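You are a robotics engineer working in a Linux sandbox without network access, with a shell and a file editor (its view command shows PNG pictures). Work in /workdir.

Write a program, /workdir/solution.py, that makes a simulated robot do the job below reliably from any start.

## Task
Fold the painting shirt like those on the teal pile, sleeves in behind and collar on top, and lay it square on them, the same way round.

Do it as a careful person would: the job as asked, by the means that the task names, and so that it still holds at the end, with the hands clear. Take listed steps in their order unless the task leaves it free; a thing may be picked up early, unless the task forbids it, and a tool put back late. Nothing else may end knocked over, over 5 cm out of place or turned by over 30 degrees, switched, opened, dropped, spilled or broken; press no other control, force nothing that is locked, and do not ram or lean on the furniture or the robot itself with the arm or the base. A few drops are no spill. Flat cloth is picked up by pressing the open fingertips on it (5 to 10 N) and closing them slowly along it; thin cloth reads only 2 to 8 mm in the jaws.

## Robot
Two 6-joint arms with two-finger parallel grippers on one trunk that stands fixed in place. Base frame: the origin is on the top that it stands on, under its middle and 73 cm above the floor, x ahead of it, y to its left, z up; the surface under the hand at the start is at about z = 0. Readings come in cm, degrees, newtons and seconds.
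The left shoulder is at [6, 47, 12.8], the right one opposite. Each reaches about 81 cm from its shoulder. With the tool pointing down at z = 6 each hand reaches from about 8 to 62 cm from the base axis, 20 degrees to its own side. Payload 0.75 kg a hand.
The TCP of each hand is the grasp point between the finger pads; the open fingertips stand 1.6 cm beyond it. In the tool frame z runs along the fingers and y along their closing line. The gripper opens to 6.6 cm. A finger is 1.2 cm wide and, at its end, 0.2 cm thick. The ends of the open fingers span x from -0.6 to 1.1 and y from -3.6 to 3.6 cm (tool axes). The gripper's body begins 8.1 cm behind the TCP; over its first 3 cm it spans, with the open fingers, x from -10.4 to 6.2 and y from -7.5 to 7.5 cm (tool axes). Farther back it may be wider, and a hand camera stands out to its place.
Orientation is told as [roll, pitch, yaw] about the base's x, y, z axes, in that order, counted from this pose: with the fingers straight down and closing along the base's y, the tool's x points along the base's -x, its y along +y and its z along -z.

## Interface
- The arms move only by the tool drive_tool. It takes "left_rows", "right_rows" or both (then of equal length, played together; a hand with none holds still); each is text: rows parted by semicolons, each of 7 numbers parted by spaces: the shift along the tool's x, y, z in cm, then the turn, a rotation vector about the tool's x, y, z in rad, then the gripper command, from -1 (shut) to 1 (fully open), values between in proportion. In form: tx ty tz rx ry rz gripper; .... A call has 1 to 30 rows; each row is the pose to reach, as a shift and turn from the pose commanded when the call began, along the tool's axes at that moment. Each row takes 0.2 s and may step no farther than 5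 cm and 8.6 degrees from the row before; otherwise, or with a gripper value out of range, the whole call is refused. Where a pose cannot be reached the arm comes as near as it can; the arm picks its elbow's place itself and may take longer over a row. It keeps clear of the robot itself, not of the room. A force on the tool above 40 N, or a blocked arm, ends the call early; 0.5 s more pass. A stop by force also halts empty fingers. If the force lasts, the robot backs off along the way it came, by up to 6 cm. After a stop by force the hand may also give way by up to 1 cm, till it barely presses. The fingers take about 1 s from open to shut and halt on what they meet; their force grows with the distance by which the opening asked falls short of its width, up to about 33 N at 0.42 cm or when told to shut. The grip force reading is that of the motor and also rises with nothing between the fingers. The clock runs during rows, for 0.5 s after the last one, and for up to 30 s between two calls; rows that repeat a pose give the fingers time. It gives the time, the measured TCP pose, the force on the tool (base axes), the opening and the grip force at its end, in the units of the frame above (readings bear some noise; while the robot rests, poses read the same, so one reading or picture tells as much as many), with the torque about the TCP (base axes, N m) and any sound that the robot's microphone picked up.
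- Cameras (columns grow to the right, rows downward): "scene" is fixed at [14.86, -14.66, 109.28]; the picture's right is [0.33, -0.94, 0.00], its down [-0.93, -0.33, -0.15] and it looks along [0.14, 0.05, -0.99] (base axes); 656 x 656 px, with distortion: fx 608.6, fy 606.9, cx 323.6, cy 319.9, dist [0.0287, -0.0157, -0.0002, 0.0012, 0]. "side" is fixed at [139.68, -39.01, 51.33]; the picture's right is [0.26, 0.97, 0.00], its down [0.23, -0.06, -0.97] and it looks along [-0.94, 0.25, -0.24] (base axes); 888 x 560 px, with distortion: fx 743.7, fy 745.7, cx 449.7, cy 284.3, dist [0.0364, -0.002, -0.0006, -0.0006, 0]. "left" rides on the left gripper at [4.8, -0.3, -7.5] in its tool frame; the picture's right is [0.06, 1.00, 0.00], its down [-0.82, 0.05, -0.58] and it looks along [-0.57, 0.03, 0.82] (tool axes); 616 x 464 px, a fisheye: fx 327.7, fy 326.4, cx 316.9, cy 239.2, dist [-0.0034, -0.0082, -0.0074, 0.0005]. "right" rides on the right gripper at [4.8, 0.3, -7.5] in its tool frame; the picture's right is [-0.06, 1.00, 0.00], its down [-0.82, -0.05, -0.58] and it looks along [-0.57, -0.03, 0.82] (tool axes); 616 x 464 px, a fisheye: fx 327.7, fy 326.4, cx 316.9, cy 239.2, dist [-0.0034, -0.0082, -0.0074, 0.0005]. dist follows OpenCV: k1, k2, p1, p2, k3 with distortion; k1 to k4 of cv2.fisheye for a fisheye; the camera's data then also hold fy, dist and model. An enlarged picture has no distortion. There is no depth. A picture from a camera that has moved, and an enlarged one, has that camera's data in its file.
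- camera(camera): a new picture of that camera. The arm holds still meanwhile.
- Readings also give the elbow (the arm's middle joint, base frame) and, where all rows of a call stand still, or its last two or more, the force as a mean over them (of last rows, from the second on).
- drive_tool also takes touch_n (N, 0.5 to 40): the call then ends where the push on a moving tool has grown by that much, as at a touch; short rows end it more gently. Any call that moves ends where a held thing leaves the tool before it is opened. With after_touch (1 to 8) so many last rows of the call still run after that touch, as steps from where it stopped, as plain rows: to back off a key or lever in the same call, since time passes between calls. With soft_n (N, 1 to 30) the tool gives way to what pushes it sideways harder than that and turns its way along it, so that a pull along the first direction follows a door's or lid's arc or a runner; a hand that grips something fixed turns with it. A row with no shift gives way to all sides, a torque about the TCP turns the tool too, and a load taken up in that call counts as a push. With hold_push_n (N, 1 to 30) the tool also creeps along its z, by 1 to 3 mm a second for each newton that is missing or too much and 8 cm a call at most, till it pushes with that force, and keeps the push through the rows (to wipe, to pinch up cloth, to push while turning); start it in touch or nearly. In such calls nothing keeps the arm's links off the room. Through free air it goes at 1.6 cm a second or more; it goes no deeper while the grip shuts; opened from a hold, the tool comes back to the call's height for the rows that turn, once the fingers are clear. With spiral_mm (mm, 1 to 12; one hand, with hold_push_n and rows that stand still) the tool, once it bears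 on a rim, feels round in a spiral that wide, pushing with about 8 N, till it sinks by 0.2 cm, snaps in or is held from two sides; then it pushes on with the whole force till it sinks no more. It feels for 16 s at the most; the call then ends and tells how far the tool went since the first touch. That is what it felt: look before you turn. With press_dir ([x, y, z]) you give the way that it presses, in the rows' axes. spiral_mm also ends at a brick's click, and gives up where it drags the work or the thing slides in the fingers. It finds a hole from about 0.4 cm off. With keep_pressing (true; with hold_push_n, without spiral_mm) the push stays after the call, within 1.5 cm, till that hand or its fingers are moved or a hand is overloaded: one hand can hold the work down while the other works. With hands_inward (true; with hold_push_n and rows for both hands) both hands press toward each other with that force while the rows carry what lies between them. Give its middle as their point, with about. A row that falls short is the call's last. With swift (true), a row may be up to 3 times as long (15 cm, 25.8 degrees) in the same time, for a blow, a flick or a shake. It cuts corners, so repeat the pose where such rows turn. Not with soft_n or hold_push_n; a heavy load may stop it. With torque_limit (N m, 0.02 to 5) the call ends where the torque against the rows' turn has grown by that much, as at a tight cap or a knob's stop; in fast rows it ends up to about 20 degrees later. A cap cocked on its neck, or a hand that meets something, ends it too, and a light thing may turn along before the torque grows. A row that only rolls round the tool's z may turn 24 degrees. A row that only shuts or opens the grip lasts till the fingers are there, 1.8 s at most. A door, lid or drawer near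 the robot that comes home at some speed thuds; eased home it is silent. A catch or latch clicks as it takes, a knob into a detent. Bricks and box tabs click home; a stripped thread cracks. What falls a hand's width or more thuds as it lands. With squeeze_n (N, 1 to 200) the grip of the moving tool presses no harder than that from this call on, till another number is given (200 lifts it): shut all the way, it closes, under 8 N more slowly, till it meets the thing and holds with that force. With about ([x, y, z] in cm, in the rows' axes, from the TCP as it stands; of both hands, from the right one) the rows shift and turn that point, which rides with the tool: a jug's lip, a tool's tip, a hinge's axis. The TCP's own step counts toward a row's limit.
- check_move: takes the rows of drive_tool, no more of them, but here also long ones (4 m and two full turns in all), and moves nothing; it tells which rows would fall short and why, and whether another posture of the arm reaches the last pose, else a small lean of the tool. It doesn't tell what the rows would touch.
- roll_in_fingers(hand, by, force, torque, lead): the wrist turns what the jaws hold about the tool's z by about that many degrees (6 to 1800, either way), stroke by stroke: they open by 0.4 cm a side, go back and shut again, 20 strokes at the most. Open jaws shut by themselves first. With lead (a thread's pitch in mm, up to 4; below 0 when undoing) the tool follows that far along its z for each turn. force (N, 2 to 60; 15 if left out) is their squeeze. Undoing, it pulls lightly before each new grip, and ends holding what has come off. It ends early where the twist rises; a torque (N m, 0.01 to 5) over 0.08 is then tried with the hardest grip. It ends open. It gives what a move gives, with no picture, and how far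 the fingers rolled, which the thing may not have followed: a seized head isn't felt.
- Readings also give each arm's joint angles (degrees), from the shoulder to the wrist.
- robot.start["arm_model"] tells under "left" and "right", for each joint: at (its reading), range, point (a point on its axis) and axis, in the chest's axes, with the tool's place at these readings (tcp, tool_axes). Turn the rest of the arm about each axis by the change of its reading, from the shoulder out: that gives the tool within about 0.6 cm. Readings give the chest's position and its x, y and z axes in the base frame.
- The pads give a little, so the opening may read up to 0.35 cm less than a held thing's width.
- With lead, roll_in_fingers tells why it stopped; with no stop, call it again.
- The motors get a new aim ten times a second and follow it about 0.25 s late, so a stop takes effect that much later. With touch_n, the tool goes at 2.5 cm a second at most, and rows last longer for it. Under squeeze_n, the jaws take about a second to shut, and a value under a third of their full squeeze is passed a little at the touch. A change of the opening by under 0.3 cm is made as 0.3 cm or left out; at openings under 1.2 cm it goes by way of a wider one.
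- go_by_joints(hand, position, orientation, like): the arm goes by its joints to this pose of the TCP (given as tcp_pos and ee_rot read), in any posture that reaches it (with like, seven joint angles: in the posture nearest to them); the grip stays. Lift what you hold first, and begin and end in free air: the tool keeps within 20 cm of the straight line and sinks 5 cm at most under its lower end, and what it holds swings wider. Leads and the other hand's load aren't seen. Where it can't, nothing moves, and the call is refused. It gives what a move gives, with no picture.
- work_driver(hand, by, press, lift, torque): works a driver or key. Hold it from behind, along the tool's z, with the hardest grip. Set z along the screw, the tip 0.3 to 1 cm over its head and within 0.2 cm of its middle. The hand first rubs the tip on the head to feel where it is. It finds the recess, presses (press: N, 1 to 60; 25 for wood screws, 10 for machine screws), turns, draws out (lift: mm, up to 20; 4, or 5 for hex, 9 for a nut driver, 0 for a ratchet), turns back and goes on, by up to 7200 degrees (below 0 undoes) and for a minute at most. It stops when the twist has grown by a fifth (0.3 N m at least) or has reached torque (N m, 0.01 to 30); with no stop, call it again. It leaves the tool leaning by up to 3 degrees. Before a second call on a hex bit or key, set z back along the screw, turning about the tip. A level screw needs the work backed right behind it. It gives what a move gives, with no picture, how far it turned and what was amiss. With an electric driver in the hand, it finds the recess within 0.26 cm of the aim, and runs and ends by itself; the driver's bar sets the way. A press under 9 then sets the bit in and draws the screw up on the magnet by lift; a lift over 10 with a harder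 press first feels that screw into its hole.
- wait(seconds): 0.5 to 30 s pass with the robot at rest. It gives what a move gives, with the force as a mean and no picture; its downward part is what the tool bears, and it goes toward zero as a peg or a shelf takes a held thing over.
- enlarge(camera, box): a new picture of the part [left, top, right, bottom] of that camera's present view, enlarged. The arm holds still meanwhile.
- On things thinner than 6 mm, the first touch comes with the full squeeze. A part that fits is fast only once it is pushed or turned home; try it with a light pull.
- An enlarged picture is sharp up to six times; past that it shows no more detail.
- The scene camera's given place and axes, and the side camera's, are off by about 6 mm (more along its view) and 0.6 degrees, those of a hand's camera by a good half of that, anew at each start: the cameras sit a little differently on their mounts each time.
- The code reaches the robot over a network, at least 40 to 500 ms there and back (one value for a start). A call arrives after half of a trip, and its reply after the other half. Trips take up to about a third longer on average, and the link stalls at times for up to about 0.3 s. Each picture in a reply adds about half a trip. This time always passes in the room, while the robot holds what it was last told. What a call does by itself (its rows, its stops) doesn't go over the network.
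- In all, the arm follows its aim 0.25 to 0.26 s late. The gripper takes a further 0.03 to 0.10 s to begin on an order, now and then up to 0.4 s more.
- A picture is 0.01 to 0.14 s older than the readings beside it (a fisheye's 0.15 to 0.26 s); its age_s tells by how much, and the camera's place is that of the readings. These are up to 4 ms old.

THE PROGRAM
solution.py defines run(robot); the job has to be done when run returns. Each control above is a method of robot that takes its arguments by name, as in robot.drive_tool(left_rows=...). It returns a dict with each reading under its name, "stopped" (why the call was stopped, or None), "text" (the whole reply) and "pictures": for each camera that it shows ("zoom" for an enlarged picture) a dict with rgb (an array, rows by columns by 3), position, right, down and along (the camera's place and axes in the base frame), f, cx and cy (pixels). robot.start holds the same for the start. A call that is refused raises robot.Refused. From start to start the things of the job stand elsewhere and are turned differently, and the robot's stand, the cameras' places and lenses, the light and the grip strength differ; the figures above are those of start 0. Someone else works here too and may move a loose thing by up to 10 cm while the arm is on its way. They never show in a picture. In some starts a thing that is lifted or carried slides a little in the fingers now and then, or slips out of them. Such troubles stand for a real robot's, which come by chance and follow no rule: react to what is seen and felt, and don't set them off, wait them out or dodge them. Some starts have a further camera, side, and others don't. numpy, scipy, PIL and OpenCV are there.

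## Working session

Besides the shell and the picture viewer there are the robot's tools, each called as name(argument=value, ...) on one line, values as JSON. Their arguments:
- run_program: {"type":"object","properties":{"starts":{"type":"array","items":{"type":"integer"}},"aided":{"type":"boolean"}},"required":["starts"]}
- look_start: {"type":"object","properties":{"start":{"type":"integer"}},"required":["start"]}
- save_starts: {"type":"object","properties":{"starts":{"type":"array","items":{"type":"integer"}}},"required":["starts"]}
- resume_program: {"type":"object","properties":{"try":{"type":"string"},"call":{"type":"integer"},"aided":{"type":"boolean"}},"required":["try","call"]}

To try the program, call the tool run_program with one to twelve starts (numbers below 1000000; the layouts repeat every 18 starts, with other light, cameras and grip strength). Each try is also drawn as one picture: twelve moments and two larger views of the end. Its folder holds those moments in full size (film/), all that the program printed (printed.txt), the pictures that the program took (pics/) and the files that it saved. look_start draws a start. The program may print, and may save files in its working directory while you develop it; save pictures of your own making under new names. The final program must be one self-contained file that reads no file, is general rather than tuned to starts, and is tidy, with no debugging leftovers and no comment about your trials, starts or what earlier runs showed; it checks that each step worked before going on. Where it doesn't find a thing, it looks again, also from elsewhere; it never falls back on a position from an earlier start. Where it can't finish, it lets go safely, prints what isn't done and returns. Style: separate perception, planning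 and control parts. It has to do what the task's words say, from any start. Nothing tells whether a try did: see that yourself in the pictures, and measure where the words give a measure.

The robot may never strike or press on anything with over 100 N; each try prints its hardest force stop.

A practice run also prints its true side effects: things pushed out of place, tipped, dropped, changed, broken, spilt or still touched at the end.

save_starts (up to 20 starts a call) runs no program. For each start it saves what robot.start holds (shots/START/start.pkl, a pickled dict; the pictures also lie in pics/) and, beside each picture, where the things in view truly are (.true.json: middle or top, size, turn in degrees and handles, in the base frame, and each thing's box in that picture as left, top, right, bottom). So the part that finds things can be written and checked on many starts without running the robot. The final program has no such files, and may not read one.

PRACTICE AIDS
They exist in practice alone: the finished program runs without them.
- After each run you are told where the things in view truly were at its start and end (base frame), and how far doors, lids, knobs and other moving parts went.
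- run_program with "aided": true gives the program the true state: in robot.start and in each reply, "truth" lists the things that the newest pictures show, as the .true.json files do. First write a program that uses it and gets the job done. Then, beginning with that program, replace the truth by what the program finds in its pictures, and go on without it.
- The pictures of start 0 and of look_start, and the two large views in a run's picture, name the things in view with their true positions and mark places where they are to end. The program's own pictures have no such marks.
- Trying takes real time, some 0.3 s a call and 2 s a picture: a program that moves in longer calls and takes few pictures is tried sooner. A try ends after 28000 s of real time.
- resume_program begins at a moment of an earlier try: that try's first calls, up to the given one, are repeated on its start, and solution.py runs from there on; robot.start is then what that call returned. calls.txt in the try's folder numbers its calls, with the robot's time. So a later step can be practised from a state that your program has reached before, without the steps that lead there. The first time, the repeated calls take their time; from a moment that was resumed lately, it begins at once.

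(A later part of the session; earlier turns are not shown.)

```bash
cd /workdir; cat dev/s4_plan.py
```

```text
# ---------------------------------------------------------------------------
# Planning: sliding the pile
# ---------------------------------------------------------------------------

PUSH_LEANS = (20.0, 28.0, 15.0, 35.0)
PUSH_TILT = 6.0
PUSH_HEIGHT = 1.1
PUSH_RUN_UP = 2.5
MOST_SLANT = 5.0
FRICTION_RADIUS = 8.6
DOCK_FARTHEST = 41.5
AXLE = 6.0
ROBOT_FEET = ((np.zeros(2), MAST_FOOT), *((SHOULDER[hand][:2], 11.5) for hand in HANDS))


@dataclass(frozen=True)
class Push:
    """An arc along which two fingertips can slide the pile without losing it; way is counted from its heading."""
    start: Place
    way: float
    length: float
    turn: float

    @classmethod
    def between(cls, start, end):
        chord, turn = end.origin - start.origin, wrapped(end.heading - start.heading)
        return cls(start, bearing(chord) - start.heading - turn / 2,
                   max(np.linalg.norm(chord) / np.sinc(turn / 360.0), 1e-3), turn)

    def place(self, share=1.0):
        turn = share * self.turn
        chord = share * self.length * np.sinc(turn / 360.0) * direction(self.start.heading + self.way + turn / 2)
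        return Place(self.start.origin + chord, self.start.heading + turn)

    def first_part(self):
        """As much of the push as can be made without a look."""
        share = 1.0 if self.length < 32.0 else 1.0 - 20.0 / self.length
        return Push(self.start, self.way, share * self.length, share * self.turn)

    @property
    def slant(self):
        return wrapped(self.way, 90.0)

    @property
    def face(self):
        """Half the depth and half the width of the pile as seen by the fingers."""
        return PILE_HALF if round((self.way - self.slant) / 90.0) % 2 == 0 else PILE_HALF[::-1]

    @property
    def contact(self):
        """Where the line of the needed force meets the pushed side, to the left of its middle."""
        return -np.radians(self.turn) / self.length * FRICTION_RADIUS ** 2

    @property
    def cost(self):
        """Pushes on the rounded fold or on the collar end tend to shift the shirts against each other."""
        end = {0: 10.0, 2: 30.0}.get(round((self.way - self.slant) / 90.0) % 4, 0.0)
        return 15.0 + self.length + 0.3 * self.slant ** 2 + 0.15 * self.contact ** 2 + end

    def fingers(self, share, back=0.0):
        """The point between the fingertips, and the way they push."""
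        place, limit = self.place(share), self.face[1] - 5.2
        facing = Place(place.origin, place.heading + self.way - self.slant)
        return facing.point(-self.face[0] - 0.8 - back, np.clip(self.contact, -limit, limit)), facing.heading

    def stages(self, run_up=PUSH_RUN_UP):
        return [(0.0, run_up)] + [(share, 0.0) for share in np.linspace(0, 1, 7)] + [(1.0, PUSH_RUN_UP)]

    def steady(self):
        return abs(self.slant) < MOST_SLANT and abs(self.contact) < self.face[1] - 4.0

    def pusher(self):
        """The hand and the lean with which the whole push is within reach, or None."""
        stages = [self.fingers(share, back) for share, back in self.stages()[::2]]
        for lean in PUSH_LEANS:
            for hand in HANDS:
                if all(within_reach(hand, at_height(tip, PUSH_HEIGHT), pointing(push_lean(lean, way)[None]))[0]
                       and (lean < 25.0 or motor_leads(hand, tip, way)) for tip, way in stages):
                    return hand, lean
        return None

    def path(self, run_up):
        hand, lean = self.pusher()
        stages = [self.fingers(share, back) for share, back in self.stages(run_up)]
        tip, middle = stages[4]
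        yaw = middle if all(motor_leads(hand, *stage) for stage in stages[::2]) else middle + 180.0
        natural = bearing(outward(hand, tip))
        yaw = natural + wrapped(yaw - natural)
        return hand, [hand_pose(hand, at_height(tip, PUSH_HEIGHT), yaw + way - middle, push_lean(lean, way))
                      for tip, way in stages]

    def clear(self, bounds, cloth):
        for share, back in self.stages():
            place, (tip, _) = self.place(share), self.fingers(share, back)
            if np.any(place.origin > np.maximum(bounds, self.start.origin + 0.01)):
                return False
            if any(outside(place, PILE_HALF, foot) < min(radius + 1.0, outside(self.start, PILE_HALF, foot) - 0.3)
                   for foot, radius in ROBOT_FEET):
                return False
            if len(cloth) and (np.linalg.norm(cloth - tip, axis=1).min() < 5.0
                               or (share > 0.3 and outside(place, PILE_HALF, cloth).min() < 1.0)):
                return False
        return self.pusher() is not None


def push_lean(lean, way):
    """The fingertips lead, so that they meet the lowest shirt alone; the one nearer the table's edge is kept higher."""
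    across = direction(way - 90.0)
    return lean * direction(way) + PUSH_TILT * across[0] * across


def motor_leads(hand, tip, way):
    """Whether the wrist rolls far enough to turn the gripper's motor that way, where a lean lifts it."""
    return abs(wrapped(way - bearing(outward(hand, tip)))) < WRIST_ROLL - 5.0


def plan_pushes(start, goals, bounds, cloth=(), most=3):
    """The cheapest few pushes that take the pile to one of the goals (place, cost), or None.

    bounds limits the x and y of its middle, so that it stays on the table; cloth holds points to keep off.
    """
    origins, headings = np.array([goal.origin for goal, _ in goals]), np.array([goal.heading for goal, _ in goals])
    fringe = [(0.0, [])]
    for count in range(most):
        options = []
        for cost, pushes in fringe:
            place = pushes[-1].place() if pushes else start
            slants = bearing((origins - place.origin).T) - (headings + place.heading) / 2
            for goal, extra in (goals[k] for k in np.flatnonzero(np.abs(wrapped(slants, 90.0)) < MOST_SLANT)):
                last = Push.between(place, goal)
                if last.steady():
                    options.append((cost + last.cost + extra, pushes + [last]))
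        for _, pushes in sorted(options, key=lambda option: option[0]):
            if all(push.clear(bounds, cloth) for push in pushes[::-1]):
                return pushes
        lengths = np.arange(3.0, 30.0, 1.5 + 2.5 * count)
        fringe = [(cost + push.cost, pushes + [push])
                  for cost, pushes in fringe if not pushes or pushes[-1].clear(bounds, cloth)
                  for way in (0.0, 90.0, 180.0, 270.0) for bend in np.linspace(-4.2, 4.2, 15 - 8 * min(count, 1))
                  for length in lengths
                  for push in [Push(pushes[-1].place() if pushes else start, way, length, bend * length)]
                  if push.steady() and count + 1 < most]
    return None


def docked(pile, packet, spare=0.0):
    """Whether the pile lies ahead of the packet so that this one can be pinched and drawn onto it."""
    corners = pile.local(packet.place.points(packet.half * [[1.0, 0.7], [1.0, -0.7]]))
    reach = np.linalg.norm(pile.point(8.8, -6.5) - SHOULDER["right"][:2])
    return (4.2 + spare < -PILE_HALF[0] - corners[:, 0].max() < 16.0 - spare
            and abs(corners[:, 1].mean()) < 5.5 - 2.0 * spare and abs(wrapped(pile.heading - packet.place.heading)) < 20.0
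            and pile.origin[0] < DOCK_FARTHEST + 2.0 - spare and reach < 70.0 - 2.0 * spare)


def dock_goals(packet):
    axle, heading = packet.place.point(-AXLE), packet.place.heading
    goals = [(Place(axle + (AXLE + packet.half[0] + gap + PILE_HALF[0]) * direction(heading + swing), heading + swing + skew),
              0.6 * abs(swing + skew + 4.0) + abs(skew + 4.0) + 1.5 * abs(gap - 6.5))
             for gap in (6.0, 7.0, 8.5) for swing in np.arange(-12.0, 13.0, 4.0) for skew in (-7.0, -4.0, 0.0)]
    return [(place, cost + 3.0 * max(place.origin[0] - DOCK_FARTHEST + 2.5, 0.0))
            for place, cost in goals if docked(place, packet, 1.2) and place.origin[0] < DOCK_FARTHEST]


def goals_near(place, shift=1.1, turn=7.0):
    return [(Place(place.origin + [x * shift, y * shift], place.heading + k * turn), 4.0 * (abs(x) + abs(y) + abs(k)))
            for x in (-1, 0, 1) for y in (-1, 0, 1) for k in (-1, 0, 1)]


# ---------------------------------------------------------------------------
# Planning: pinches and the ways that the cloth is taken along
# ---------------------------------------------------------------------------

OTHER = {"left": "right", "right": "left"}
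LAY_REACH = 12.5
LAY_SLACK = 1.0
CUFF_LINE = 9.8
HEM_GRIP = 40.0
HEM_LINE = 10.5
HEM_STROKE = 1.5
HALF_FOLD_LINE = 24.4
COLLAR_SLANT = 25.0
COLLAR_INSIDE = (3.6, 2.8)
COLLAR_RAISE = 11.0
COLLAR_ARC = 0.42
COLLAR_WIDEN = 0.3
TOWED = Place(np.array([12.0, -17.5]), 30.0)
TOW_LAG = 12.0
CLIMB_STRETCH = 0.5
FLOWER_LAG = 0.9
CLIMB_WIDEN = 0.5

# The hands' x, z, forward lean and slack: the hem swings out and is drawn back over the table, face down.
LIFT = ((36.0, 20.0, 0.0, 0.0), (40.0, 38.0, 10.0, 0.0), (44.0, 46.0, 25.0, 0.0))
SWING = ((52.0, 41.0, 50.0, 0.0), (56.0, 39.0, 85.0, 0.0), (56.0, 35.0, 80.0, 0.0), (46.0, 31.0, 80.0, 0.0),
         (36.0, 20.0, 65.0, 0.0))
LANDING = ((28.0, 11.0, 35.0, 0.0), (24.0, 7.5, 20.0, 0.4), (20.5, 3.5, 10.0, 0.9), (18.5, 1.3, 5.0, 1.0),
           (13.3, 1.0, 0.0, 0.0))

# Where the point between the hands is, and how far they have turned about it.
HALF_TURN = ((35.0, 4.0, 42.0, 50.0), (31.0, 8.0, 34.0, 105.0), (31.0, 5.0, 12.0, 105.0), (31.0, -3.0, 1.5, 105.0))
TURNED_COLLAR = Place(np.array([30.0, -7.0]), 75.0)

# How far the packet has yet to go, the grips' height and, where it is looked at, the flower's.
# Held high, the packet hardly drags at the pile's top shirt.
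CLIMB = ((22.0, 8.5, None), (14.0, 12.5, None), (5.9, 12.5, 9.5), (3.7, 10.0, None), (2.1, 7.8, 7.1), (0.0, 5.5, None))


@dataclass
class Pinch:
    """A pinch of an edge: one fingertip stays on the cloth at spot, and the other sweeps the edge toward it."""
    pose: Pose
    spot: np.ndarray
    out: np.ndarray
    opening: float

    def tilted(self, angle):
        """The same pinch with the sweeping fingertip lower."""
        return Pinch(tool_pose(self.pose.tip, self.pose.yaw, self.pose.lean - angle * self.out),
                     self.spot, self.out, self.opening)


def edge_pinch(hand, edge, out, inside, opening, lean=(0.0, 0.0), near=None, z=0.0):
    out = unit(out)
    spot = np.asarray(edge, float) - inside * out
    middle = spot + out * opening / 2
    shut = hand_pose(hand, at_height(spot, z), jaw_yaw(hand, middle, out, near), lean, level=True)
    return Pinch(hand_pose(hand, at_height(middle, z), shut.yaw, shut.lean, level=True), spot, out, opening)


def lean_apart(hand, distance):
    """The lean that keeps two grippers clear of each other whose fingertips are so far apart."""
    return np.array([0.0, -SIDE[hand]]) * np.clip(2.6 * (26.5 - distance), 0.0, 32.0)


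def pair_pinches(edges):
    """A pinch for each hand at the two edges (point, way out), the left hand's first."""
    apart = np.linalg.norm(edges[0][0] - edges[1][0]) - 2.0
    return {hand: edge_pinch(hand, point, out, 2.7, 4.6, lean_apart(hand, apart), near=-75.0 * SIDE[hand])
            for hand, (point, out) in zip(HANDS, edges)}


def shoulder_pinches(neckline, reaches):
    """A pinch for each hand on the shoulders, so far along them, and where on the open shirt's edge that is."""
    reaches = {side: min(along, LAY_REACH) for side, along in reaches.items()}
    sides = sorted(reaches, key=lambda side: -neckline.shoulder(side, reaches[side])[0][1])
    return (pair_pinches([neckline.shoulder(side, reaches[side]) for side in sides]),
            {hand: resampled(HALF_SHIRT, [reaches[side]])[0] - [4.6, 0.5] for hand, side in zip(HANDS, sides)})


def tip_pinches(mask, skip):
    """Pinches of two tips that are far apart, passing over so many of the best pairs, and the hold between them."""
    tips = outer_tips(mask, np.zeros(2))
    pairs = sorted(((left, right) for left in tips for right in tips if left[0][1] > right[0][1] + 14.0),
                   key=lambda pair: -np.linalg.norm(pair[0][0] - pair[1][0]))
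    pinches = first_feasible(pair_pinches, [(pair,) for pair in pairs[skip:] + pairs[:skip]])
    half = np.clip(np.linalg.norm(pinches["left"].spot - pinches["right"].spot) / 2, 7.0, 20.0)
    return pinches, {hand: np.array([0.0, half]) for hand in HANDS}


def laying_line(pile):
    """The y along which the shirt is laid, so that its sleeve stays clear of the pile."""
    return np.clip(pile.points(PILE_HALF * [[-1, -1], [0, -1]])[:, 1].min() - 29.0, -3.0, 0.0)


def setting_down_paths(poses):
    """Lowers what hangs from these hands so that it is drawn out on the table."""
    start = 14.0 if len(poses) == 2 else -8.0
    return {hand: [hand_pose(hand, point, -90.0 * SIDE[hand]) for point in
                   ((38.0, SIDE[hand] * start, min(pose.tip[2], 36.0)), (24.0, SIDE[hand] * 15.0, 2.0))]
            for hand, pose in poses.items()}


def remedies(sprawl):
    """What may help a shirt that lies lengthwise, short of laying it anew; a hand stands for the sleeve on its side."""
    if area(sprawl.mask) < 1000.0:
        return []
    rumpled = max(sprawl.faults[name] for name in ("body", "wrinkles", "beyond")) > 1.0
    short = [hand for hand in sorted(HANDS, key=lambda hand: sprawl.reaches[SIDE[hand]])
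             if sprawl.reaches[SIDE[hand]] < LAY_REACH or (not rumpled and sprawl.spread.tucked(SIDE[hand]) > MOST_TUCKED)]
    return short + ["brush"] * bool(short) + ["collar"] * bool(sprawl.faults["collar"] > 1.0 and not rumpled)


def lay_paths(holds, middle, stages):
    """The stages as poses of the hands that hold the shoulders; a little slack lets the sleeves land outward."""
    apart = holds["left"][1] + holds["right"][1]
    most = np.clip((apart - 15.0) / 2, 0.0, 4.0 * LAY_SLACK)
    return {hand: [hand_pose(hand, [x + ahead * (z < 15.0), middle + SIDE[hand] * (out - most * slack), z], -90.0 * SIDE[hand],
                             lean_apart(hand, apart - 2 * most * slack) + [lean, 0.0])
                   for x, z, lean, slack in stages]
            for hand, (ahead, out) in holds.items()}


def half_turn_paths(holds):
    """Sets the shoulders down turned so far that each hand will next take the other one."""
    half = (holds["left"][1] + holds["right"][1]) / 2
    lean = max(np.linalg.norm(lean_apart("left", 2.0 * half)), 10.0)
    return {hand: [hand_pose(hand, at_height([x, y] + SIDE[hand] * half * direction(90.0 - turn), z),
                             -90.0 * SIDE[hand] - turn, -SIDE[hand] * lean * direction(90.0 - turn))
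                   for x, y, z, turn in HALF_TURN] for hand in HANDS}


def drag_plan(tip, out, end, z=0.0):
    """The hand, the pinch and the path that drag the cloth by a tip to the given end."""
    def by(hand):
        goal = np.array([end[0], SIDE[hand] * max(SIDE[hand] * end[1], -16.0)])
        if np.linalg.norm(tip - SHOULDER[hand][:2]) > (60.0 if hand == "right" else 68.0):
            raise Setback(f"the {hand} hand can't reach the shirt")
        pinch, way = edge_pinch(hand, tip, out, 3.0, 5.0, z=z), unit(goal - tip)
        yaw = pinch.pose.yaw + np.clip(wrapped(bearing(way) - bearing(out)), -60.0, 60.0)
        side = np.array([goal[0], tip[1] + 0.55 * (goal[1] - tip[1])])
        return hand, pinch, [hand_pose(hand, at_height(pinch.spot, z + 6.0), pinch.pose.yaw, pinch.pose.lean)] + [
            hand_pose(hand, at_height(point, up), yaw) for point, up in ((side, z + 7.0), (goal - 2.0 * way, 5.0), (goal, 1.5))]

    return first_feasible(by, [("right",), ("left",)])


def draw_apart_plan(mask, skip):
    """Drags a heap by a tip toward the side with more room, which brings out the shoulders."""
    side = -1.0 if GRID[mask][:, 1].mean() > -8.0 else 1.0
    tips = outer_tips(mask, np.array([0.1, 0.33 * side]))
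    return first_feasible(drag_plan, [(tip, out, (28.0, 12.0 if side > 0 else np.clip(tip[1] - 20.0, -32.0, -19.0)))
                                      for tip, out in tips[skip:] + tips[:skip]])


def shift_plan(mask, shift):
    """Drags the cloth by a leading tip so that it moves by about that much."""
    return first_feasible(drag_plan, [(tip, out, np.clip(tip + shift + 4.0 * unit(shift), (17.0, -32.0), (44.0, 22.0)))
                                      for tip, out in outer_tips(mask, 3.0 * unit(shift))])


def trailing_paths(place):
    """Both hands slide the body away from the collar, which draws out what is tucked under there."""
    return {hand: [hand_pose(hand, at_height(place.point(ahead, SIDE[hand] * 12.5), 0.3), -55.0 * SIDE[hand])
                   for ahead in np.arange(24.0, 33.1, 1.5)] for hand in HANDS}


def brush_paths(place):
    """Both hands stroke from the middle of the back outward, which turns out sleeves that lie on it."""
    return {hand: [hand_pose(hand, at_height(place.point(11.0, SIDE[hand] * out), 0.6), place.heading - 90.0 * SIDE[hand],
                             [0.0, -30.0 * SIDE[hand]] @ place.axes) for out in np.arange(5.5, 22.0, 1.0)]
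            for hand in HANDS}


def working_place(own, aside):
    """Where the shirt should lie to have its own side folded: shifted toward the hand that has to reach across."""
    return Place(np.array([5.8, -SIDE[own] * aside]), 0.0)


def folding_place(own):
    """Where the shirt is pulled by the side that is held; the second side's pull leaves the collar in the middle."""
    return working_place(own, 3.0) if own == "left" else Place(np.array([5.8, 0.0]), 4.0)


def slide_paths(spread, goal, folded):
    """Two fingertips pressed on the leading side, near its ends, take the shirt to the goal."""
    place = spread.place
    far = "left" if goal.point(25.0)[1] > place.point(25.0)[1] else "right"
    side = SIDE[far]
    out = -0.5 if side in folded else min(spread.side(side, 36.0), HEM[1]) - 2.2
    spots = {far: (36.0, side * out), OTHER[far]: (7.5, side * 7.2)}
    length = max(np.linalg.norm(goal.points(spot) - place.points(spot)) for spot in spots.values())
    stages = [Place(place.origin + share * (goal.origin - place.origin),
                    place.heading + share * (goal.heading - place.heading))
              for share in np.linspace(0.0, 1.0, 2 + int(length / 1.5))]
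    paths = {}
    for hand, spot in spots.items():
        ends = [hand_pose(hand, at_height(end.points(spot), 0.3), bearing(outward(hand, goal.points(spot))))
                for end in (place, goal)]
        lean = max((end.lean for end in ends), key=np.linalg.norm)
        paths[hand] = [hand_pose(hand, at_height(stage.points(spot), 0.3), ends[1].yaw, lean) for stage in stages]
    return paths


def first_feasible(plan, choices):
    """The plan for the first of the choices that the arms can carry out."""
    for choice in choices:
        try:
            return plan(*choice)
        except Setback:
            continue
    raise Setback("the cloth is out of reach")


def side_pinches(spread, own):
    """The own hand takes the cuff; the other reaches across for the side, near the hem."""
    side, place = SIDE[own], spread.place
    grip = min(HEM_GRIP, spread.hem(12.0 * side) - 2.4)

    def across(ahead, slant):
        edge = place.point(ahead, side * spread.side(side, ahead))
        return edge_pinch(OTHER[own], edge, direction(place.heading + side * slant), 2.4, 4.6, z=0.2)

    return {own: edge_pinch(own, place.points(spread.cuff(side)), [-0.1, side] @ place.axes, 2.2, 4.6),
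            OTHER[own]: first_feasible(across, [(grip - short, slant) for short in (0.0, 3.0)
                                                for slant in (118.0, 130.0, 140.0)])}


def pull_paths(place, goal, grips):
    """Lifts what is held a little and pulls the shirt by it from place to goal."""
    return {hand: [hand_pose(hand, at_height(where.points(place.local(grip.tip[:2])), 2.0), grip.yaw, grip.lean)
                   for where in (place, goal)] for hand, grip in grips.items()}


def side_fold_paths(place, own, grips):
    """Arcs that turn the side that is held over its fold line."""
    side, paths = SIDE[own], {}
    for hand, grip in grips.items():
        ahead, out = place.local(grip.tip[:2])
        line, rest, trail = (CUFF_LINE, 1.6, 22.0) if hand == own else (HEM_LINE, 2.0, 0.0)
        radius = side * out - line
        height = radius + 1.0 if hand != own else 0.9 * radius
        paths[hand] = [hand_pose(hand, at_height(place.point(ahead, side * (line + radius * np.cos(np.pi * share))),
                                                 height * np.sin(np.pi * share) + rest * share),
                                 grip.yaw, grip.lean + [0.0, -side * trail * share] @ place.axes)
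                       for share in (0.2, 0.33, 0.5, 0.67, 0.8, 0.92, 1.0)]
    return paths


def collar_pinches(strip):
    """Pinches of the strip's two corners at the collar end, each through the body and the side that lies on it."""
    pinches = {}
    for hand in HANDS:
        side = SIDE[hand]
        aside = side * (strip.side(side, 6.0) - COLLAR_INSIDE[1])
        spot = strip.place.point(strip.top(aside) + COLLAR_INSIDE[0], aside)
        yaw = strip.place.heading - side * (90.0 + COLLAR_SLANT)
        pinches[hand] = edge_pinch(hand, spot, direction(yaw - 90.0 * side), 0.0, 5.2, 26.0 * direction(yaw), near=yaw)
    return pinches


def raising_paths(grips):
    """Lifts the collar, which draws the hem back from the table's edge."""
    return {hand: [hand_pose(hand, grip.tip + [0.0, 0.0, share * COLLAR_RAISE], grip.yaw, grip.lean) for share in (0.3, 1.0)]
            for hand, grip in grips.items()}


def half_fold_paths(strip, grips, drawn_back):
    """Arcs that take the collar past the hem; the jaws end as the mirror image of how they began."""
    paths = {}
    for hand, grip in grips.items():
        (ahead, out), side = strip.place.local(grip.tip[:2]), SIDE[hand]
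        span, paths[hand] = 2.0 * (HALF_FOLD_LINE - ahead), []
        for share in (0.2, 0.35, 0.5, 0.65, 0.8, 0.92, 1.0):
            tip = strip.place.point(ahead - drawn_back + span * share, out + side * COLLAR_WIDEN * share)
            height = 2.3 * share + COLLAR_ARC * span * max(np.sin(np.pi * share), 0.0) ** 0.8
            yaw = grip.yaw + 2.0 * COLLAR_SLANT * side * share
            paths[hand].append(hand_pose(hand, at_height(tip, height), yaw, 30.0 * direction(yaw)))
    return paths


def towed(packet):
    place = packet.place
    return np.all(np.less(Place(place.point(-AXLE), place.heading).differs(TOWED), (7.0, 15.0))) and dock_goals(packet)


def tow_pinch(packet):
    place = packet.place
    return edge_pinch("right", place.point(packet.half[0]), direction(place.heading), 2.6, 5.0,
                      near=wrapped(place.heading - 280.0) + 30.0).tilted(5.0)


def tow_path(packet, grip):
    """Takes the packet by its fold, like a cart by its shaft, round to the place behind the dock."""
    place, heading = packet.place, wrapped(packet.place.heading - 280.0) + 280.0
    start = place.point(-AXLE)
    corner = place.point(-AXLE + np.clip(start[0] - 31.0, 0.0, 16.0))
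    course = heading + wrapped(bearing(TOWED.origin - corner) - heading, 180.0)
    if np.linalg.norm(TOWED.origin - corner) < 5.0:
        course = heading
    final = TOWED.heading + 360.0 + np.clip(0.3 * (TOWED.heading + 360.0 - course), -TOW_LAG, TOW_LAG)
    shaft = place.local(grip.tip[:2]) + [AXLE, 0.0]
    stops = [(start, heading)]
    for axle, first, last in ((corner, heading, course), (TOWED.origin, course, final)):
        stops += [(axle, way) for way in np.linspace(first, last, 2 + int(abs(last - first) / 10))]
    return [hand_pose("right", at_height(Place(axle, way).points(shaft), 1.8), grip.yaw + way - heading)
            for axle, way in stops], direction(final)


def surface(pile, point):
    """How high the table or the pile is under the point."""
    return PILE_TOP * np.clip(1.0 - outside(pile, PILE_HALF, point) / 4.0, 0.0, 1.0)


def corner_pinches(packet, pile):
    """Pinches near both ends of the fold; the left jaws close askew, so that their wrist can lean away from the robot."""
    place, pinches = packet.place, {}
    for hand, way, lean in (("left", np.clip(12.0, place.heading - 25.0, place.heading), 20.0), ("right", place.heading, -28.0)):
        edge = place.point(packet.half[0], SIDE[hand] * (packet.half[1] - 2.8))
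        pinches[hand] = edge_pinch(hand, edge, direction(way), 2.6, 5.0, lean * direction(way - 90.0) - 7.0 * direction(way),
                                   near=way - 90.0, z=surface(pile, edge))
    return pinches


def climb_poses(packet, grips, goal, short, z):
    """The hands at that height, with the packet's middle so far short of the goal."""
    poses = {}
    for hand, grip in grips.items():
        tip = goal.points(packet.place.local(grip.tip[:2]) + [-CLIMB_STRETCH - short, SIDE[hand] * CLIMB_WIDEN])
        poses[hand] = hand_pose(hand, at_height(tip, z), grip.yaw + wrapped(goal.heading - packet.place.heading),
                                [0.0, -20.0 * SIDE[hand]] @ goal.axes)
    return poses


def lowered(pose, pile):
    """Where to let go of the fold when the way onto the pile is broken off."""
    drop = max(pose.tip[2] - CLIMB[-1][1], 0.0)
    return pose.shifted(at_height(0.4 * drop * direction(pile.heading), -drop))


def pull_off_plan(packet, pile):
    """Drags the shirt off the pile by the right side of its collar end."""
    edge = packet.place.point(-packet.half[0] + 5.0, -packet.half[1])
    return drag_plan(edge, direction(packet.place.heading - 90.0), (28.0, -32.0), surface(pile, edge))


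def viewing_pose(hand, target):
    """A pose from which the hand's camera looks down on the target past the fingers, widest along x if it can."""
    choices = [(np.hypot(x, y) + 0.3 * turn - 1.6 * distance, -SIDE[hand] * (90.0 - turn), (x, y), distance)
               for x in range(-36, 37, 9) for y in range(-36, 37, 9) for turn in (0, 30, 60, 90)
               for distance in (54.0, 46.0, 38.0)]
    for _, yaw, lean, distance in sorted(choices):
        axes = tool_pose([0, 0, 0], yaw, lean).axes
        sight = axes @ [-np.sin(np.radians(8.0)), 0.0, np.cos(np.radians(8.0))]
        tip = at_height(target, 0.0) - distance * sight + axes @ [-4.8, 0.0, 7.5 + FINGERTIP]
        if tip[0] > 14.0 and abs(tip[1]) < 58.0 and within_reach(hand, tip + [-1.0, 0.0, 0.5], axes[None, :, 2])[0]:
            return tool_pose(tip, yaw, lean)
    return None
```

```bash
cd /workdir; cat dev/s5_job.py
```

```text
# ---------------------------------------------------------------------------
# Control: looking
# ---------------------------------------------------------------------------

class Eyes:
    """Takes top views with the scene camera, and with the hands' cameras where that one doesn't see."""

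    SEARCH = ((30.0, -20.0), (32.0, 45.0), (30.0, 15.0), (12.0, -15.0), (12.0, 18.0))

    def __init__(self, robot, arms):
        self.robot, self.arms = robot, arms
        self.error = np.zeros(6)

    def picture(self, camera):
        return self.robot.camera(camera=camera)["pictures"][camera]

    def calibrate(self):
        self.arms.park()
        self.error = mounting_error(self.picture("scene"))

    def glance(self, z):
        return TopView.of(adjusted(self.picture("scene"), self.error), z)

    def from_above(self, z):
        self.arms.park()
        return self.glance(z)

    def from_hand(self, view, target, z):
        """The view with its gaps around the target filled in by the nearer hand's camera."""
        hand = "left" if target[1] > 8.0 else "right"
        pose = viewing_pose(hand, target)
        if pose is None:
            return view
        self.arms.go(hand, pose)
        self.arms.set_jaws([hand], FULL_OPENING)
        camera = self.picture(hand)
        self.arms.park()
        return view.filled_in(TopView.of(matched(camera, view, z), z))

    def shirt(self, pile, z=0.5):
        """A view that shows the whole shirt, and its mask."""
        view, search = self.from_above(z), iter(self.SEARCH)
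        for _ in range(2):
            while view.shirt(pile) is None:
                target = next(search, None)
                if target is None:
                    raise Setback("the shirt is nowhere to be seen")
                view = self.from_hand(view, target, z)
            gap = view.cut_off(view.shirt(pile))
            if len(gap) < 12:
                break
            view = self.from_hand(view, gap.mean(axis=0), z)
        return view, view.shirt(pile)

    def aim_at(self, poses, mask, z):
        """Lets the cameras of the hands, which are close over the poses, tell where the cloth's edge is."""
        for hand, pose in poses.items():
            self.arms.register(hand, edge_shift(self.picture(hand), mask, pose.tip[:2], z))

    def whole_stack(self):
        """A view of the pile with the shirt on it, and the mask of the ground that they cover."""
        view, mask = self.shirt(None, STACK_TOP)
        return view, footprint(mask, np.asarray(self.robot.start["pictures"]["scene"]["position"]), STACK_TOP)

    def stack(self, near=None, z=PILE_TOP):
        """The place of the topmost folded shirt, or None."""
        view = self.from_above(z)
        for target in ([] if near is None else [near.origin]) + [self.SEARCH[1], self.SEARCH[2], None]:
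            place = find_stack(view, near)
            if target is None or (place is not None and whole_flower(view, place)):
                return place
            view = self.from_hand(view, target if place is None else place.origin, z)


# ---------------------------------------------------------------------------
# The job
# ---------------------------------------------------------------------------

class Bench:
    """The arms, the eyes and what is known of the things, with the steps that all stages of the job share."""

    def __init__(self, robot):
        self.arms = Arms(robot)
        self.eyes = Eyes(robot, self.arms)
        self.pile = None
        self.laid = False
        self.patience = 1.0

    def get_ready(self):
        self.eyes.calibrate()
        self.pile = self.eyes.stack()
        if self.pile is None:
            raise Setback("the pile is nowhere to be seen")

    def check(self, faults, what):
        name = max(faults, key=faults.get)
        if faults[name] > self.patience:
            raise Setback(f"{what} ({name})")

    def look(self, z=0.5):
        """A view and the shirt's mask in it; the pile is sought anew if it isn't where it was."""
        view, mask = self.eyes.shirt(self.pile, z)
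        if pile_moved(view, self.pile):
            self.pile = self.eyes.stack(self.pile) or self.pile
            view, mask = self.eyes.shirt(self.pile, z)
        return view, mask

    def packet(self):
        """The folded shirt on the table and its mask, provided that it is neat."""
        view, mask = self.look(1.5)
        packet = fit_packet(view, mask)
        if packet is None:
            raise Setback("the flower isn't on top")
        self.check(packet.faults, "the folded shirt isn't neat")
        return packet, mask

    def pinch(self, pinches, mask, z=0.3, least=0.15):
        """Takes hold, after a close look at the mask's edge if there is a mask."""
        poses = {hand: pinch.pose for hand, pinch in pinches.items()}
        self.arms.hover(poses, self.arms.LOOK_HEIGHT)
        if mask is not None:
            self.eyes.aim_at(poses, mask, z)
        return self.arms.pinch(pinches, least)

    def drag(self, plan, mask):
        hand, pinch, path = plan
        self.laid = False
        self.pinch({hand: pinch}, mask)
        self.arms.follow({hand: path})
        self.arms.release({hand: unit(path[-1].tip[:2] - path[-2].tip[:2])}, opening=4.0, rise=10.0)

    def retried(self, step, *arguments):
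        """Does the step, anew if the cloth doesn't stay in the jaws."""
        for _ in range(3):
            try:
                return step(*arguments)
            except Missed as miss:
                print(f"Once more: {miss}")
                self.let_go()
        raise Setback("the jaws don't hold the cloth")

    def let_go(self):
        """Sets down whatever is held and lifts the open hands."""
        for step in (self.set_down, self.lift_off):
            try:
                step()
            except Setback as setback:
                print(f"While letting go: {setback}")

    def set_down(self):
        """Lowers cloth that hangs from the hands, drawing it out on the table."""
        held = [hand for hand in HANDS if self.arms.holds(hand) and self.arms.pose(hand).tip[2] > 14.0]
        if len(held) == 1:
            self.lift_off([OTHER[held[0]]])
            self.arms.park([OTHER[held[0]]])
        if held:
            self.arms.follow(setting_down_paths({hand: self.arms.pose(hand) for hand in held}))

    def lift_off(self, hands=HANDS):
        self.arms.set_jaws(hands, 4.0, 2)
        low = [hand for hand in hands if self.arms.aim[hand].tip[2] < 13.0]
        if low:
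            self.arms.move({hand: self.arms.aim[hand].shifted([0, 0, 9.0]) for hand in low}, step=2.5)


class Spreader:
    """Gets the shirt to lie open and face down, with its collar toward the robot."""

    MOVES = 20
    MIDDLE = np.array([30.0, -3.0])

    def __init__(self, bench):
        self.bench, self.arms = bench, bench.arms
        self.tried = set()
        self.searches = 0
        self.collar = None

    def run(self):
        """Returns the open shirt's place."""
        setbacks = 0
        for _ in range(self.MOVES):
            sprawl, self.collar = survey(*self.bench.look(), self.bench.laid, self.collar), None
            if sprawl.lengthwise and not sprawl.face_up and max(sprawl.faults.values()) < self.bench.patience:
                return sprawl.spread.place
            try:
                (self.reposition if setbacks % 3 == 2 else self.improve)(sprawl)
                setbacks = 0
            except Setback as setback:
                print(f"Spreading anew: {setback}")
                self.bench.let_go()
                setbacks += 1
        raise Setback("the shirt doesn't lie open")

    def improve(self, sprawl):
        if sprawl.neckline is None:
            self.seek_collar(sprawl.mask)
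        elif sprawl.lengthwise and sprawl.face_up:
            self.turn_round(sprawl)
        elif not (sprawl.lengthwise and self.smooth(sprawl)):
            self.lay_out(*shoulder_pinches(sprawl.neckline, sprawl.reaches), sprawl.mask)
            self.bench.laid = True

    def seek_collar(self, mask):
        """Drags the heap by a tip, or every third time shakes it out by two, to bring out the shoulders."""
        rounds, turn = divmod(self.searches, 3)
        self.searches += 1
        if turn < 2:
            self.bench.drag(draw_apart_plan(mask, rounds % 3), mask)
        else:
            self.lay_out(*tip_pinches(mask, rounds % 3), mask)

    def reposition(self, sprawl):
        """Takes the shirt to where the hands get a better hold of it."""
        if sprawl.lengthwise:
            self.arms.slide(slide_paths(sprawl.spread, Place(np.array([10.5, 0.0]), 0.0), ()))
        else:
            self.bench.drag(shift_plan(sprawl.mask, self.MIDDLE - GRID[sprawl.mask].mean(axis=0)), sprawl.mask)

    def smooth(self, sprawl):
        """Tries the next remedy for what lies on or under the body; returns whether there was one to try."""
        remedy = next((remedy for remedy in remedies(sprawl) if remedy not in self.tried), None)
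        self.tried.add(remedy)
        if remedy == "brush":
            self.arms.stroke(brush_paths(sprawl.spread.place))
        elif remedy == "collar":
            self.arms.slide(trailing_paths(sprawl.spread.place))
        elif remedy is not None:
            self.arms.slide(slide_paths(sprawl.spread, Place(np.array([7.0, -9.0 * SIDE[remedy]]), 0.0), ()))
        return remedy is not None

    def lift(self, pinches, holds, mask):
        """Hangs the shirt from both hands; returns the line along which there is room to lay it."""
        grips = self.bench.pinch(pinches, mask, least=0.205)
        self.bench.laid, self.tried = False, set()
        middle = laying_line(self.bench.pile)
        self.arms.follow({hand: [hand_pose(hand, at_height(grips[hand].tip, 8.0), grips[hand].yaw, grips[hand].lean)]
                          + path for hand, path in lay_paths(holds, middle, LIFT).items()})
        self.arms.check_grips(HANDS)
        return middle

    def lay_out(self, pinches, holds, mask):
        middle = self.lift(pinches, holds, mask)
        self.arms.follow(lay_paths(holds, middle, SWING + LANDING), step=3.0)
        self.arms.release({hand: [-3.0, 2.4 * SIDE[hand]] for hand in HANDS}, opening=2.6)

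    def turn_round(self, sprawl):
        pinches, holds = shoulder_pinches(sprawl.neckline, sprawl.reaches)
        self.lift(pinches, holds, sprawl.mask)
        self.arms.follow(half_turn_paths(holds), step=3.0)
        self.arms.release({hand: [0.0, -2.0] for hand in HANDS}, opening=2.6)
        self.collar = TURNED_COLLAR


class Folder:
    """Folds the open shirt: one side in, the other side in, and the collar over to the hem."""

    def __init__(self, bench):
        self.bench, self.arms = bench, bench.arms

    def run(self, place):
        place = self.bench.retried(self.fold_side, place, "left", ())
        place = self.bench.retried(self.fold_side, place, "right", (1,))
        self.bench.retried(self.fold_in_half, place)

    def locate(self, heading, folded):
        spread = fit_shirt(*self.bench.look(), (heading - 12.0, heading + 12.0), folded)
        for side in folded:
            self.bench.check(side_fold_faults(spread, side), "the first side isn't folded well")
        return spread

    def held_place(self, goal, folded):
        """Where the shirt has got to in a pull; it trails the hands by the slack that its sleeve had."""
        view = self.bench.eyes.glance(0.5)
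        mask = view.cloth & polygon_mask(goal.points([(-5.0, -30.0), (-5.0, 30.0), (50.0, 22.0), (50.0, -22.0)]))
        place = fit_shirt(view, mask & (outside(self.bench.pile, PILE_HALF, GRID) > 2.2), (goal.heading,), folded).place
        return place if np.all(np.less(place.differs(goal), (7.0, 12.0))) else goal

    def fold_side(self, place, own, folded):
        """Folds the own hand's side in, given which sides are folded already; returns the shirt's new place."""
        spread, start, goal = self.locate(place.heading, folded), working_place(own, 9.0), folding_place(own)
        for _ in range(2):
            if max(np.linalg.norm(spread.place.point(ahead) - start.point(ahead)) for ahead in (0.0, HEM_GRIP)) > 3.0:
                self.arms.slide(slide_paths(spread, start, folded))
                spread = self.locate(start.heading, folded)
        grips = self.bench.pinch(side_pinches(spread, own), spread.mask, 0.5)
        paths = pull_paths(spread.place, goal, grips)
        self.arms.carry(paths, step=2.0)
        place = self.held_place(goal, folded)
        self.arms.carry(side_fold_paths(place, own, {hand: path[-1] for hand, path in paths.items()}), step=2.5)
        self.arms.release({own: [0.0, -2.0 * SIDE[own]] @ place.axes,
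                           OTHER[own]: [0.0, -HEM_STROKE * SIDE[own]] @ place.axes})
        return place

    def fold_in_half(self, place):
        strip = fit_strip(Spread(place, self.bench.look()[1]))
        self.bench.check(strip_faults(strip), "the sides aren't folded well")
        grips = self.bench.pinch(collar_pinches(strip), strip.mask, least=0.28)
        self.arms.carry(raising_paths(grips), step=2.5)
        raised = Spread(strip.place, self.bench.eyes.glance(0.5).cloth & grown(strip.mask, 2.0))
        drawn_back = np.clip(max(strip.length(), HEM[0] - 0.6) - raised.length(), 0.0, 0.7 * COLLAR_RAISE)
        self.arms.carry(half_fold_paths(strip, grips, drawn_back), step=2.5)
        self.arms.release({hand: 3.0 * direction(strip.place.heading + 0.7 * COLLAR_SLANT * SIDE[hand]) for hand in HANDS})


class Stacker:
    """Gets the folded shirt onto the pile, which only one hand reaches where it stands.

    The shirt would come apart if it hung from the hands. So it is turned round on the table, the pile is slid up
    to it, both hands draw it onto the pile, and the pile is slid back to its place.
    """

    def __init__(self, bench):
        self.bench, self.arms, self.eyes = bench, bench.arms, bench.eyes
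        self.home = None
        self.on_pile = None

    def run(self):
        packet, mask = self.turn_packet()
        self.dock_pile(packet, mask)
        self.lay_on_pile()

    def undo(self):
        """Takes the shirt off the pile and slides the pile back, as far as these have been moved."""
        if self.on_pile is not None:
            self.bench.retried(self.bench.drag, pull_off_plan(self.on_pile, self.bench.pile), None)
            self.on_pile = None
        self.return_pile()

    def turn_packet(self):
        for _ in range(4):
            packet, mask = self.bench.packet()
            if towed(packet):
                return packet, mask
            try:
                grip = self.bench.pinch({"right": tow_pinch(packet)}, mask, 1.5, 0.25)["right"]
                path, out = tow_path(packet, grip)
                self.bench.laid = False
                self.arms.arrive({"right": path}, step=2.5)
                self.arms.release_edge(["right"], out)
            except Setback as setback:
                print(f"Turning anew: {setback}")
                self.bench.let_go()
        raise Setback("the folded shirt can't be turned round")

    def slide_pile(self, goals, arrived, find, cloth=()):
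        """Pushes the pile till it has arrived; find tells where it is, given where it should be."""
        bounds = np.maximum([DOCK_FARTHEST, 42.0], self.home.origin + 1.5)
        run_up = PUSH_RUN_UP
        for _ in range(10):
            if arrived(self.bench.pile):
                return
            pushes = plan_pushes(self.bench.pile, goals, bounds, cloth)
            if pushes is None:
                raise Setback("there is no way to slide the pile")
            push = pushes[0].first_part()
            try:
                self.arms.sweep(*push.path(run_up))
                self.bench.pile, run_up = find(push.place()) or push.place(), PUSH_RUN_UP
            except Setback as setback:
                print(f"Pushing anew: {setback}")
                self.bench.let_go()
                self.bench.pile, run_up = find(push.place(0.5)) or self.bench.pile, run_up + 2.0
        raise Setback("the pile doesn't go where it is pushed")

    def dock_pile(self, packet, mask):
        self.bench.pile = self.eyes.stack(self.bench.pile) or self.bench.pile
        self.home = self.home or self.bench.pile
        self.slide_pile(dock_goals(packet), lambda pile: docked(pile, packet), self.eyes.stack, outline(mask)[::4])

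    def climb(self, packet, grips):
        """Takes the fold up and along the pile; toward the end, the flower shows by how much the way is off."""
        goal = pile = self.bench.pile
        flower, to_go = packet.place.local(packet.flower.origin), -pile.local(packet.place.origin)[0]
        poses = {hand: grip.shifted([0, 0, 1.8]) for hand, grip in grips.items()}
        self.arms.move(poses, step=2.0)
        for short, z, flower_z in (stage for stage in CLIMB if stage[0] < max(to_go, 1.0)):
            poses = climb_poses(packet, grips, goal, short, z)
            self.arms.move(poses, step=2.0)
            if flower_z is not None:
                miss = flower_miss(self.eyes.glance(flower_z), pile.points(flower - [short + FLOWER_LAG, 0.0]))
                goal = Place(goal.origin + miss, goal.heading)
        self.arms.move(self.arms.settle(poses))

    def draw_on(self, packet, mask):
        """Draws the folded shirt onto the pile by the ends of its fold; returns whether it went all the way."""
        pile = self.bench.pile
        try:
            grips = self.bench.pinch(corner_pinches(packet, pile), mask, 1.5, 0.25)
            self.climb(packet, grips)
            self.arms.release_edge(HANDS, direction(pile.heading))
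        except Setback as setback:
            print(f"Drawing anew: {setback}")
            if any(map(self.arms.holds, HANDS)):
                self.arms.move({hand: lowered(self.arms.aim[hand], pile) for hand in HANDS}, step=2.0)
            self.bench.let_go()
            return False
        return True

    def lay_on_pile(self):
        pile = self.bench.pile
        for _ in range(4):
            packet, mask = (self.on_pile, None) if self.on_pile else self.bench.packet()
            arrived = self.draw_on(packet, mask)
            view, mask = self.eyes.whole_stack()
            self.on_pile = followed(packet, view, pile)
            if self.on_pile is None:
                self.on_pile = Packet(pile, PILE_HALF, None, {})
                raise Setback("the shirt has come apart on the pile")
            if outside(pile, PILE_HALF, self.on_pile.place.point(packet.half[0])) > 3.0 and not arrived:
                self.on_pile = None
            if arrived:
                self.bench.check(stack_faults(view, mask, packet), "the shirt doesn't lie neatly on the pile")
                return
        raise Setback("the shirt can't be drawn onto the pile")

    def whole_stack(self, near):
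        return fit_box(self.eyes.whole_stack()[1], near.heading).place

    def return_pile(self):
        if self.home is not None:
            find = self.whole_stack if self.on_pile else self.eyes.stack
            self.bench.pile = find(self.bench.pile) or self.bench.pile
            self.slide_pile(goals_near(self.home), lambda place: np.all(np.less(place.differs(self.home), (2.6, 15.0))),
                            find, () if self.on_pile else outline(self.bench.look()[1])[::4])


def fold_and_stack(bench, attempts=6):
    bench.get_ready()
    stacker = Stacker(bench)
    for attempt in range(attempts):
        bench.patience = 1.0 + 0.05 * attempt
        try:
            stacker.undo()
            Folder(bench).run(Spreader(bench).run())
            stacker.run()
            break
        except Setback as setback:
            print(f"This attempt has failed: {setback}")
            bench.let_go()
    else:
        print("Not done: the shirt doesn't lie neatly folded on its pile.")
    stacker.return_pile()
    bench.arms.park()


def run(robot):
    bench = Bench(robot)
    try:
        fold_and_stack(bench)
    except Setback as setback:
        print(f"Not done: {setback}.")
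        bench.let_go()
```

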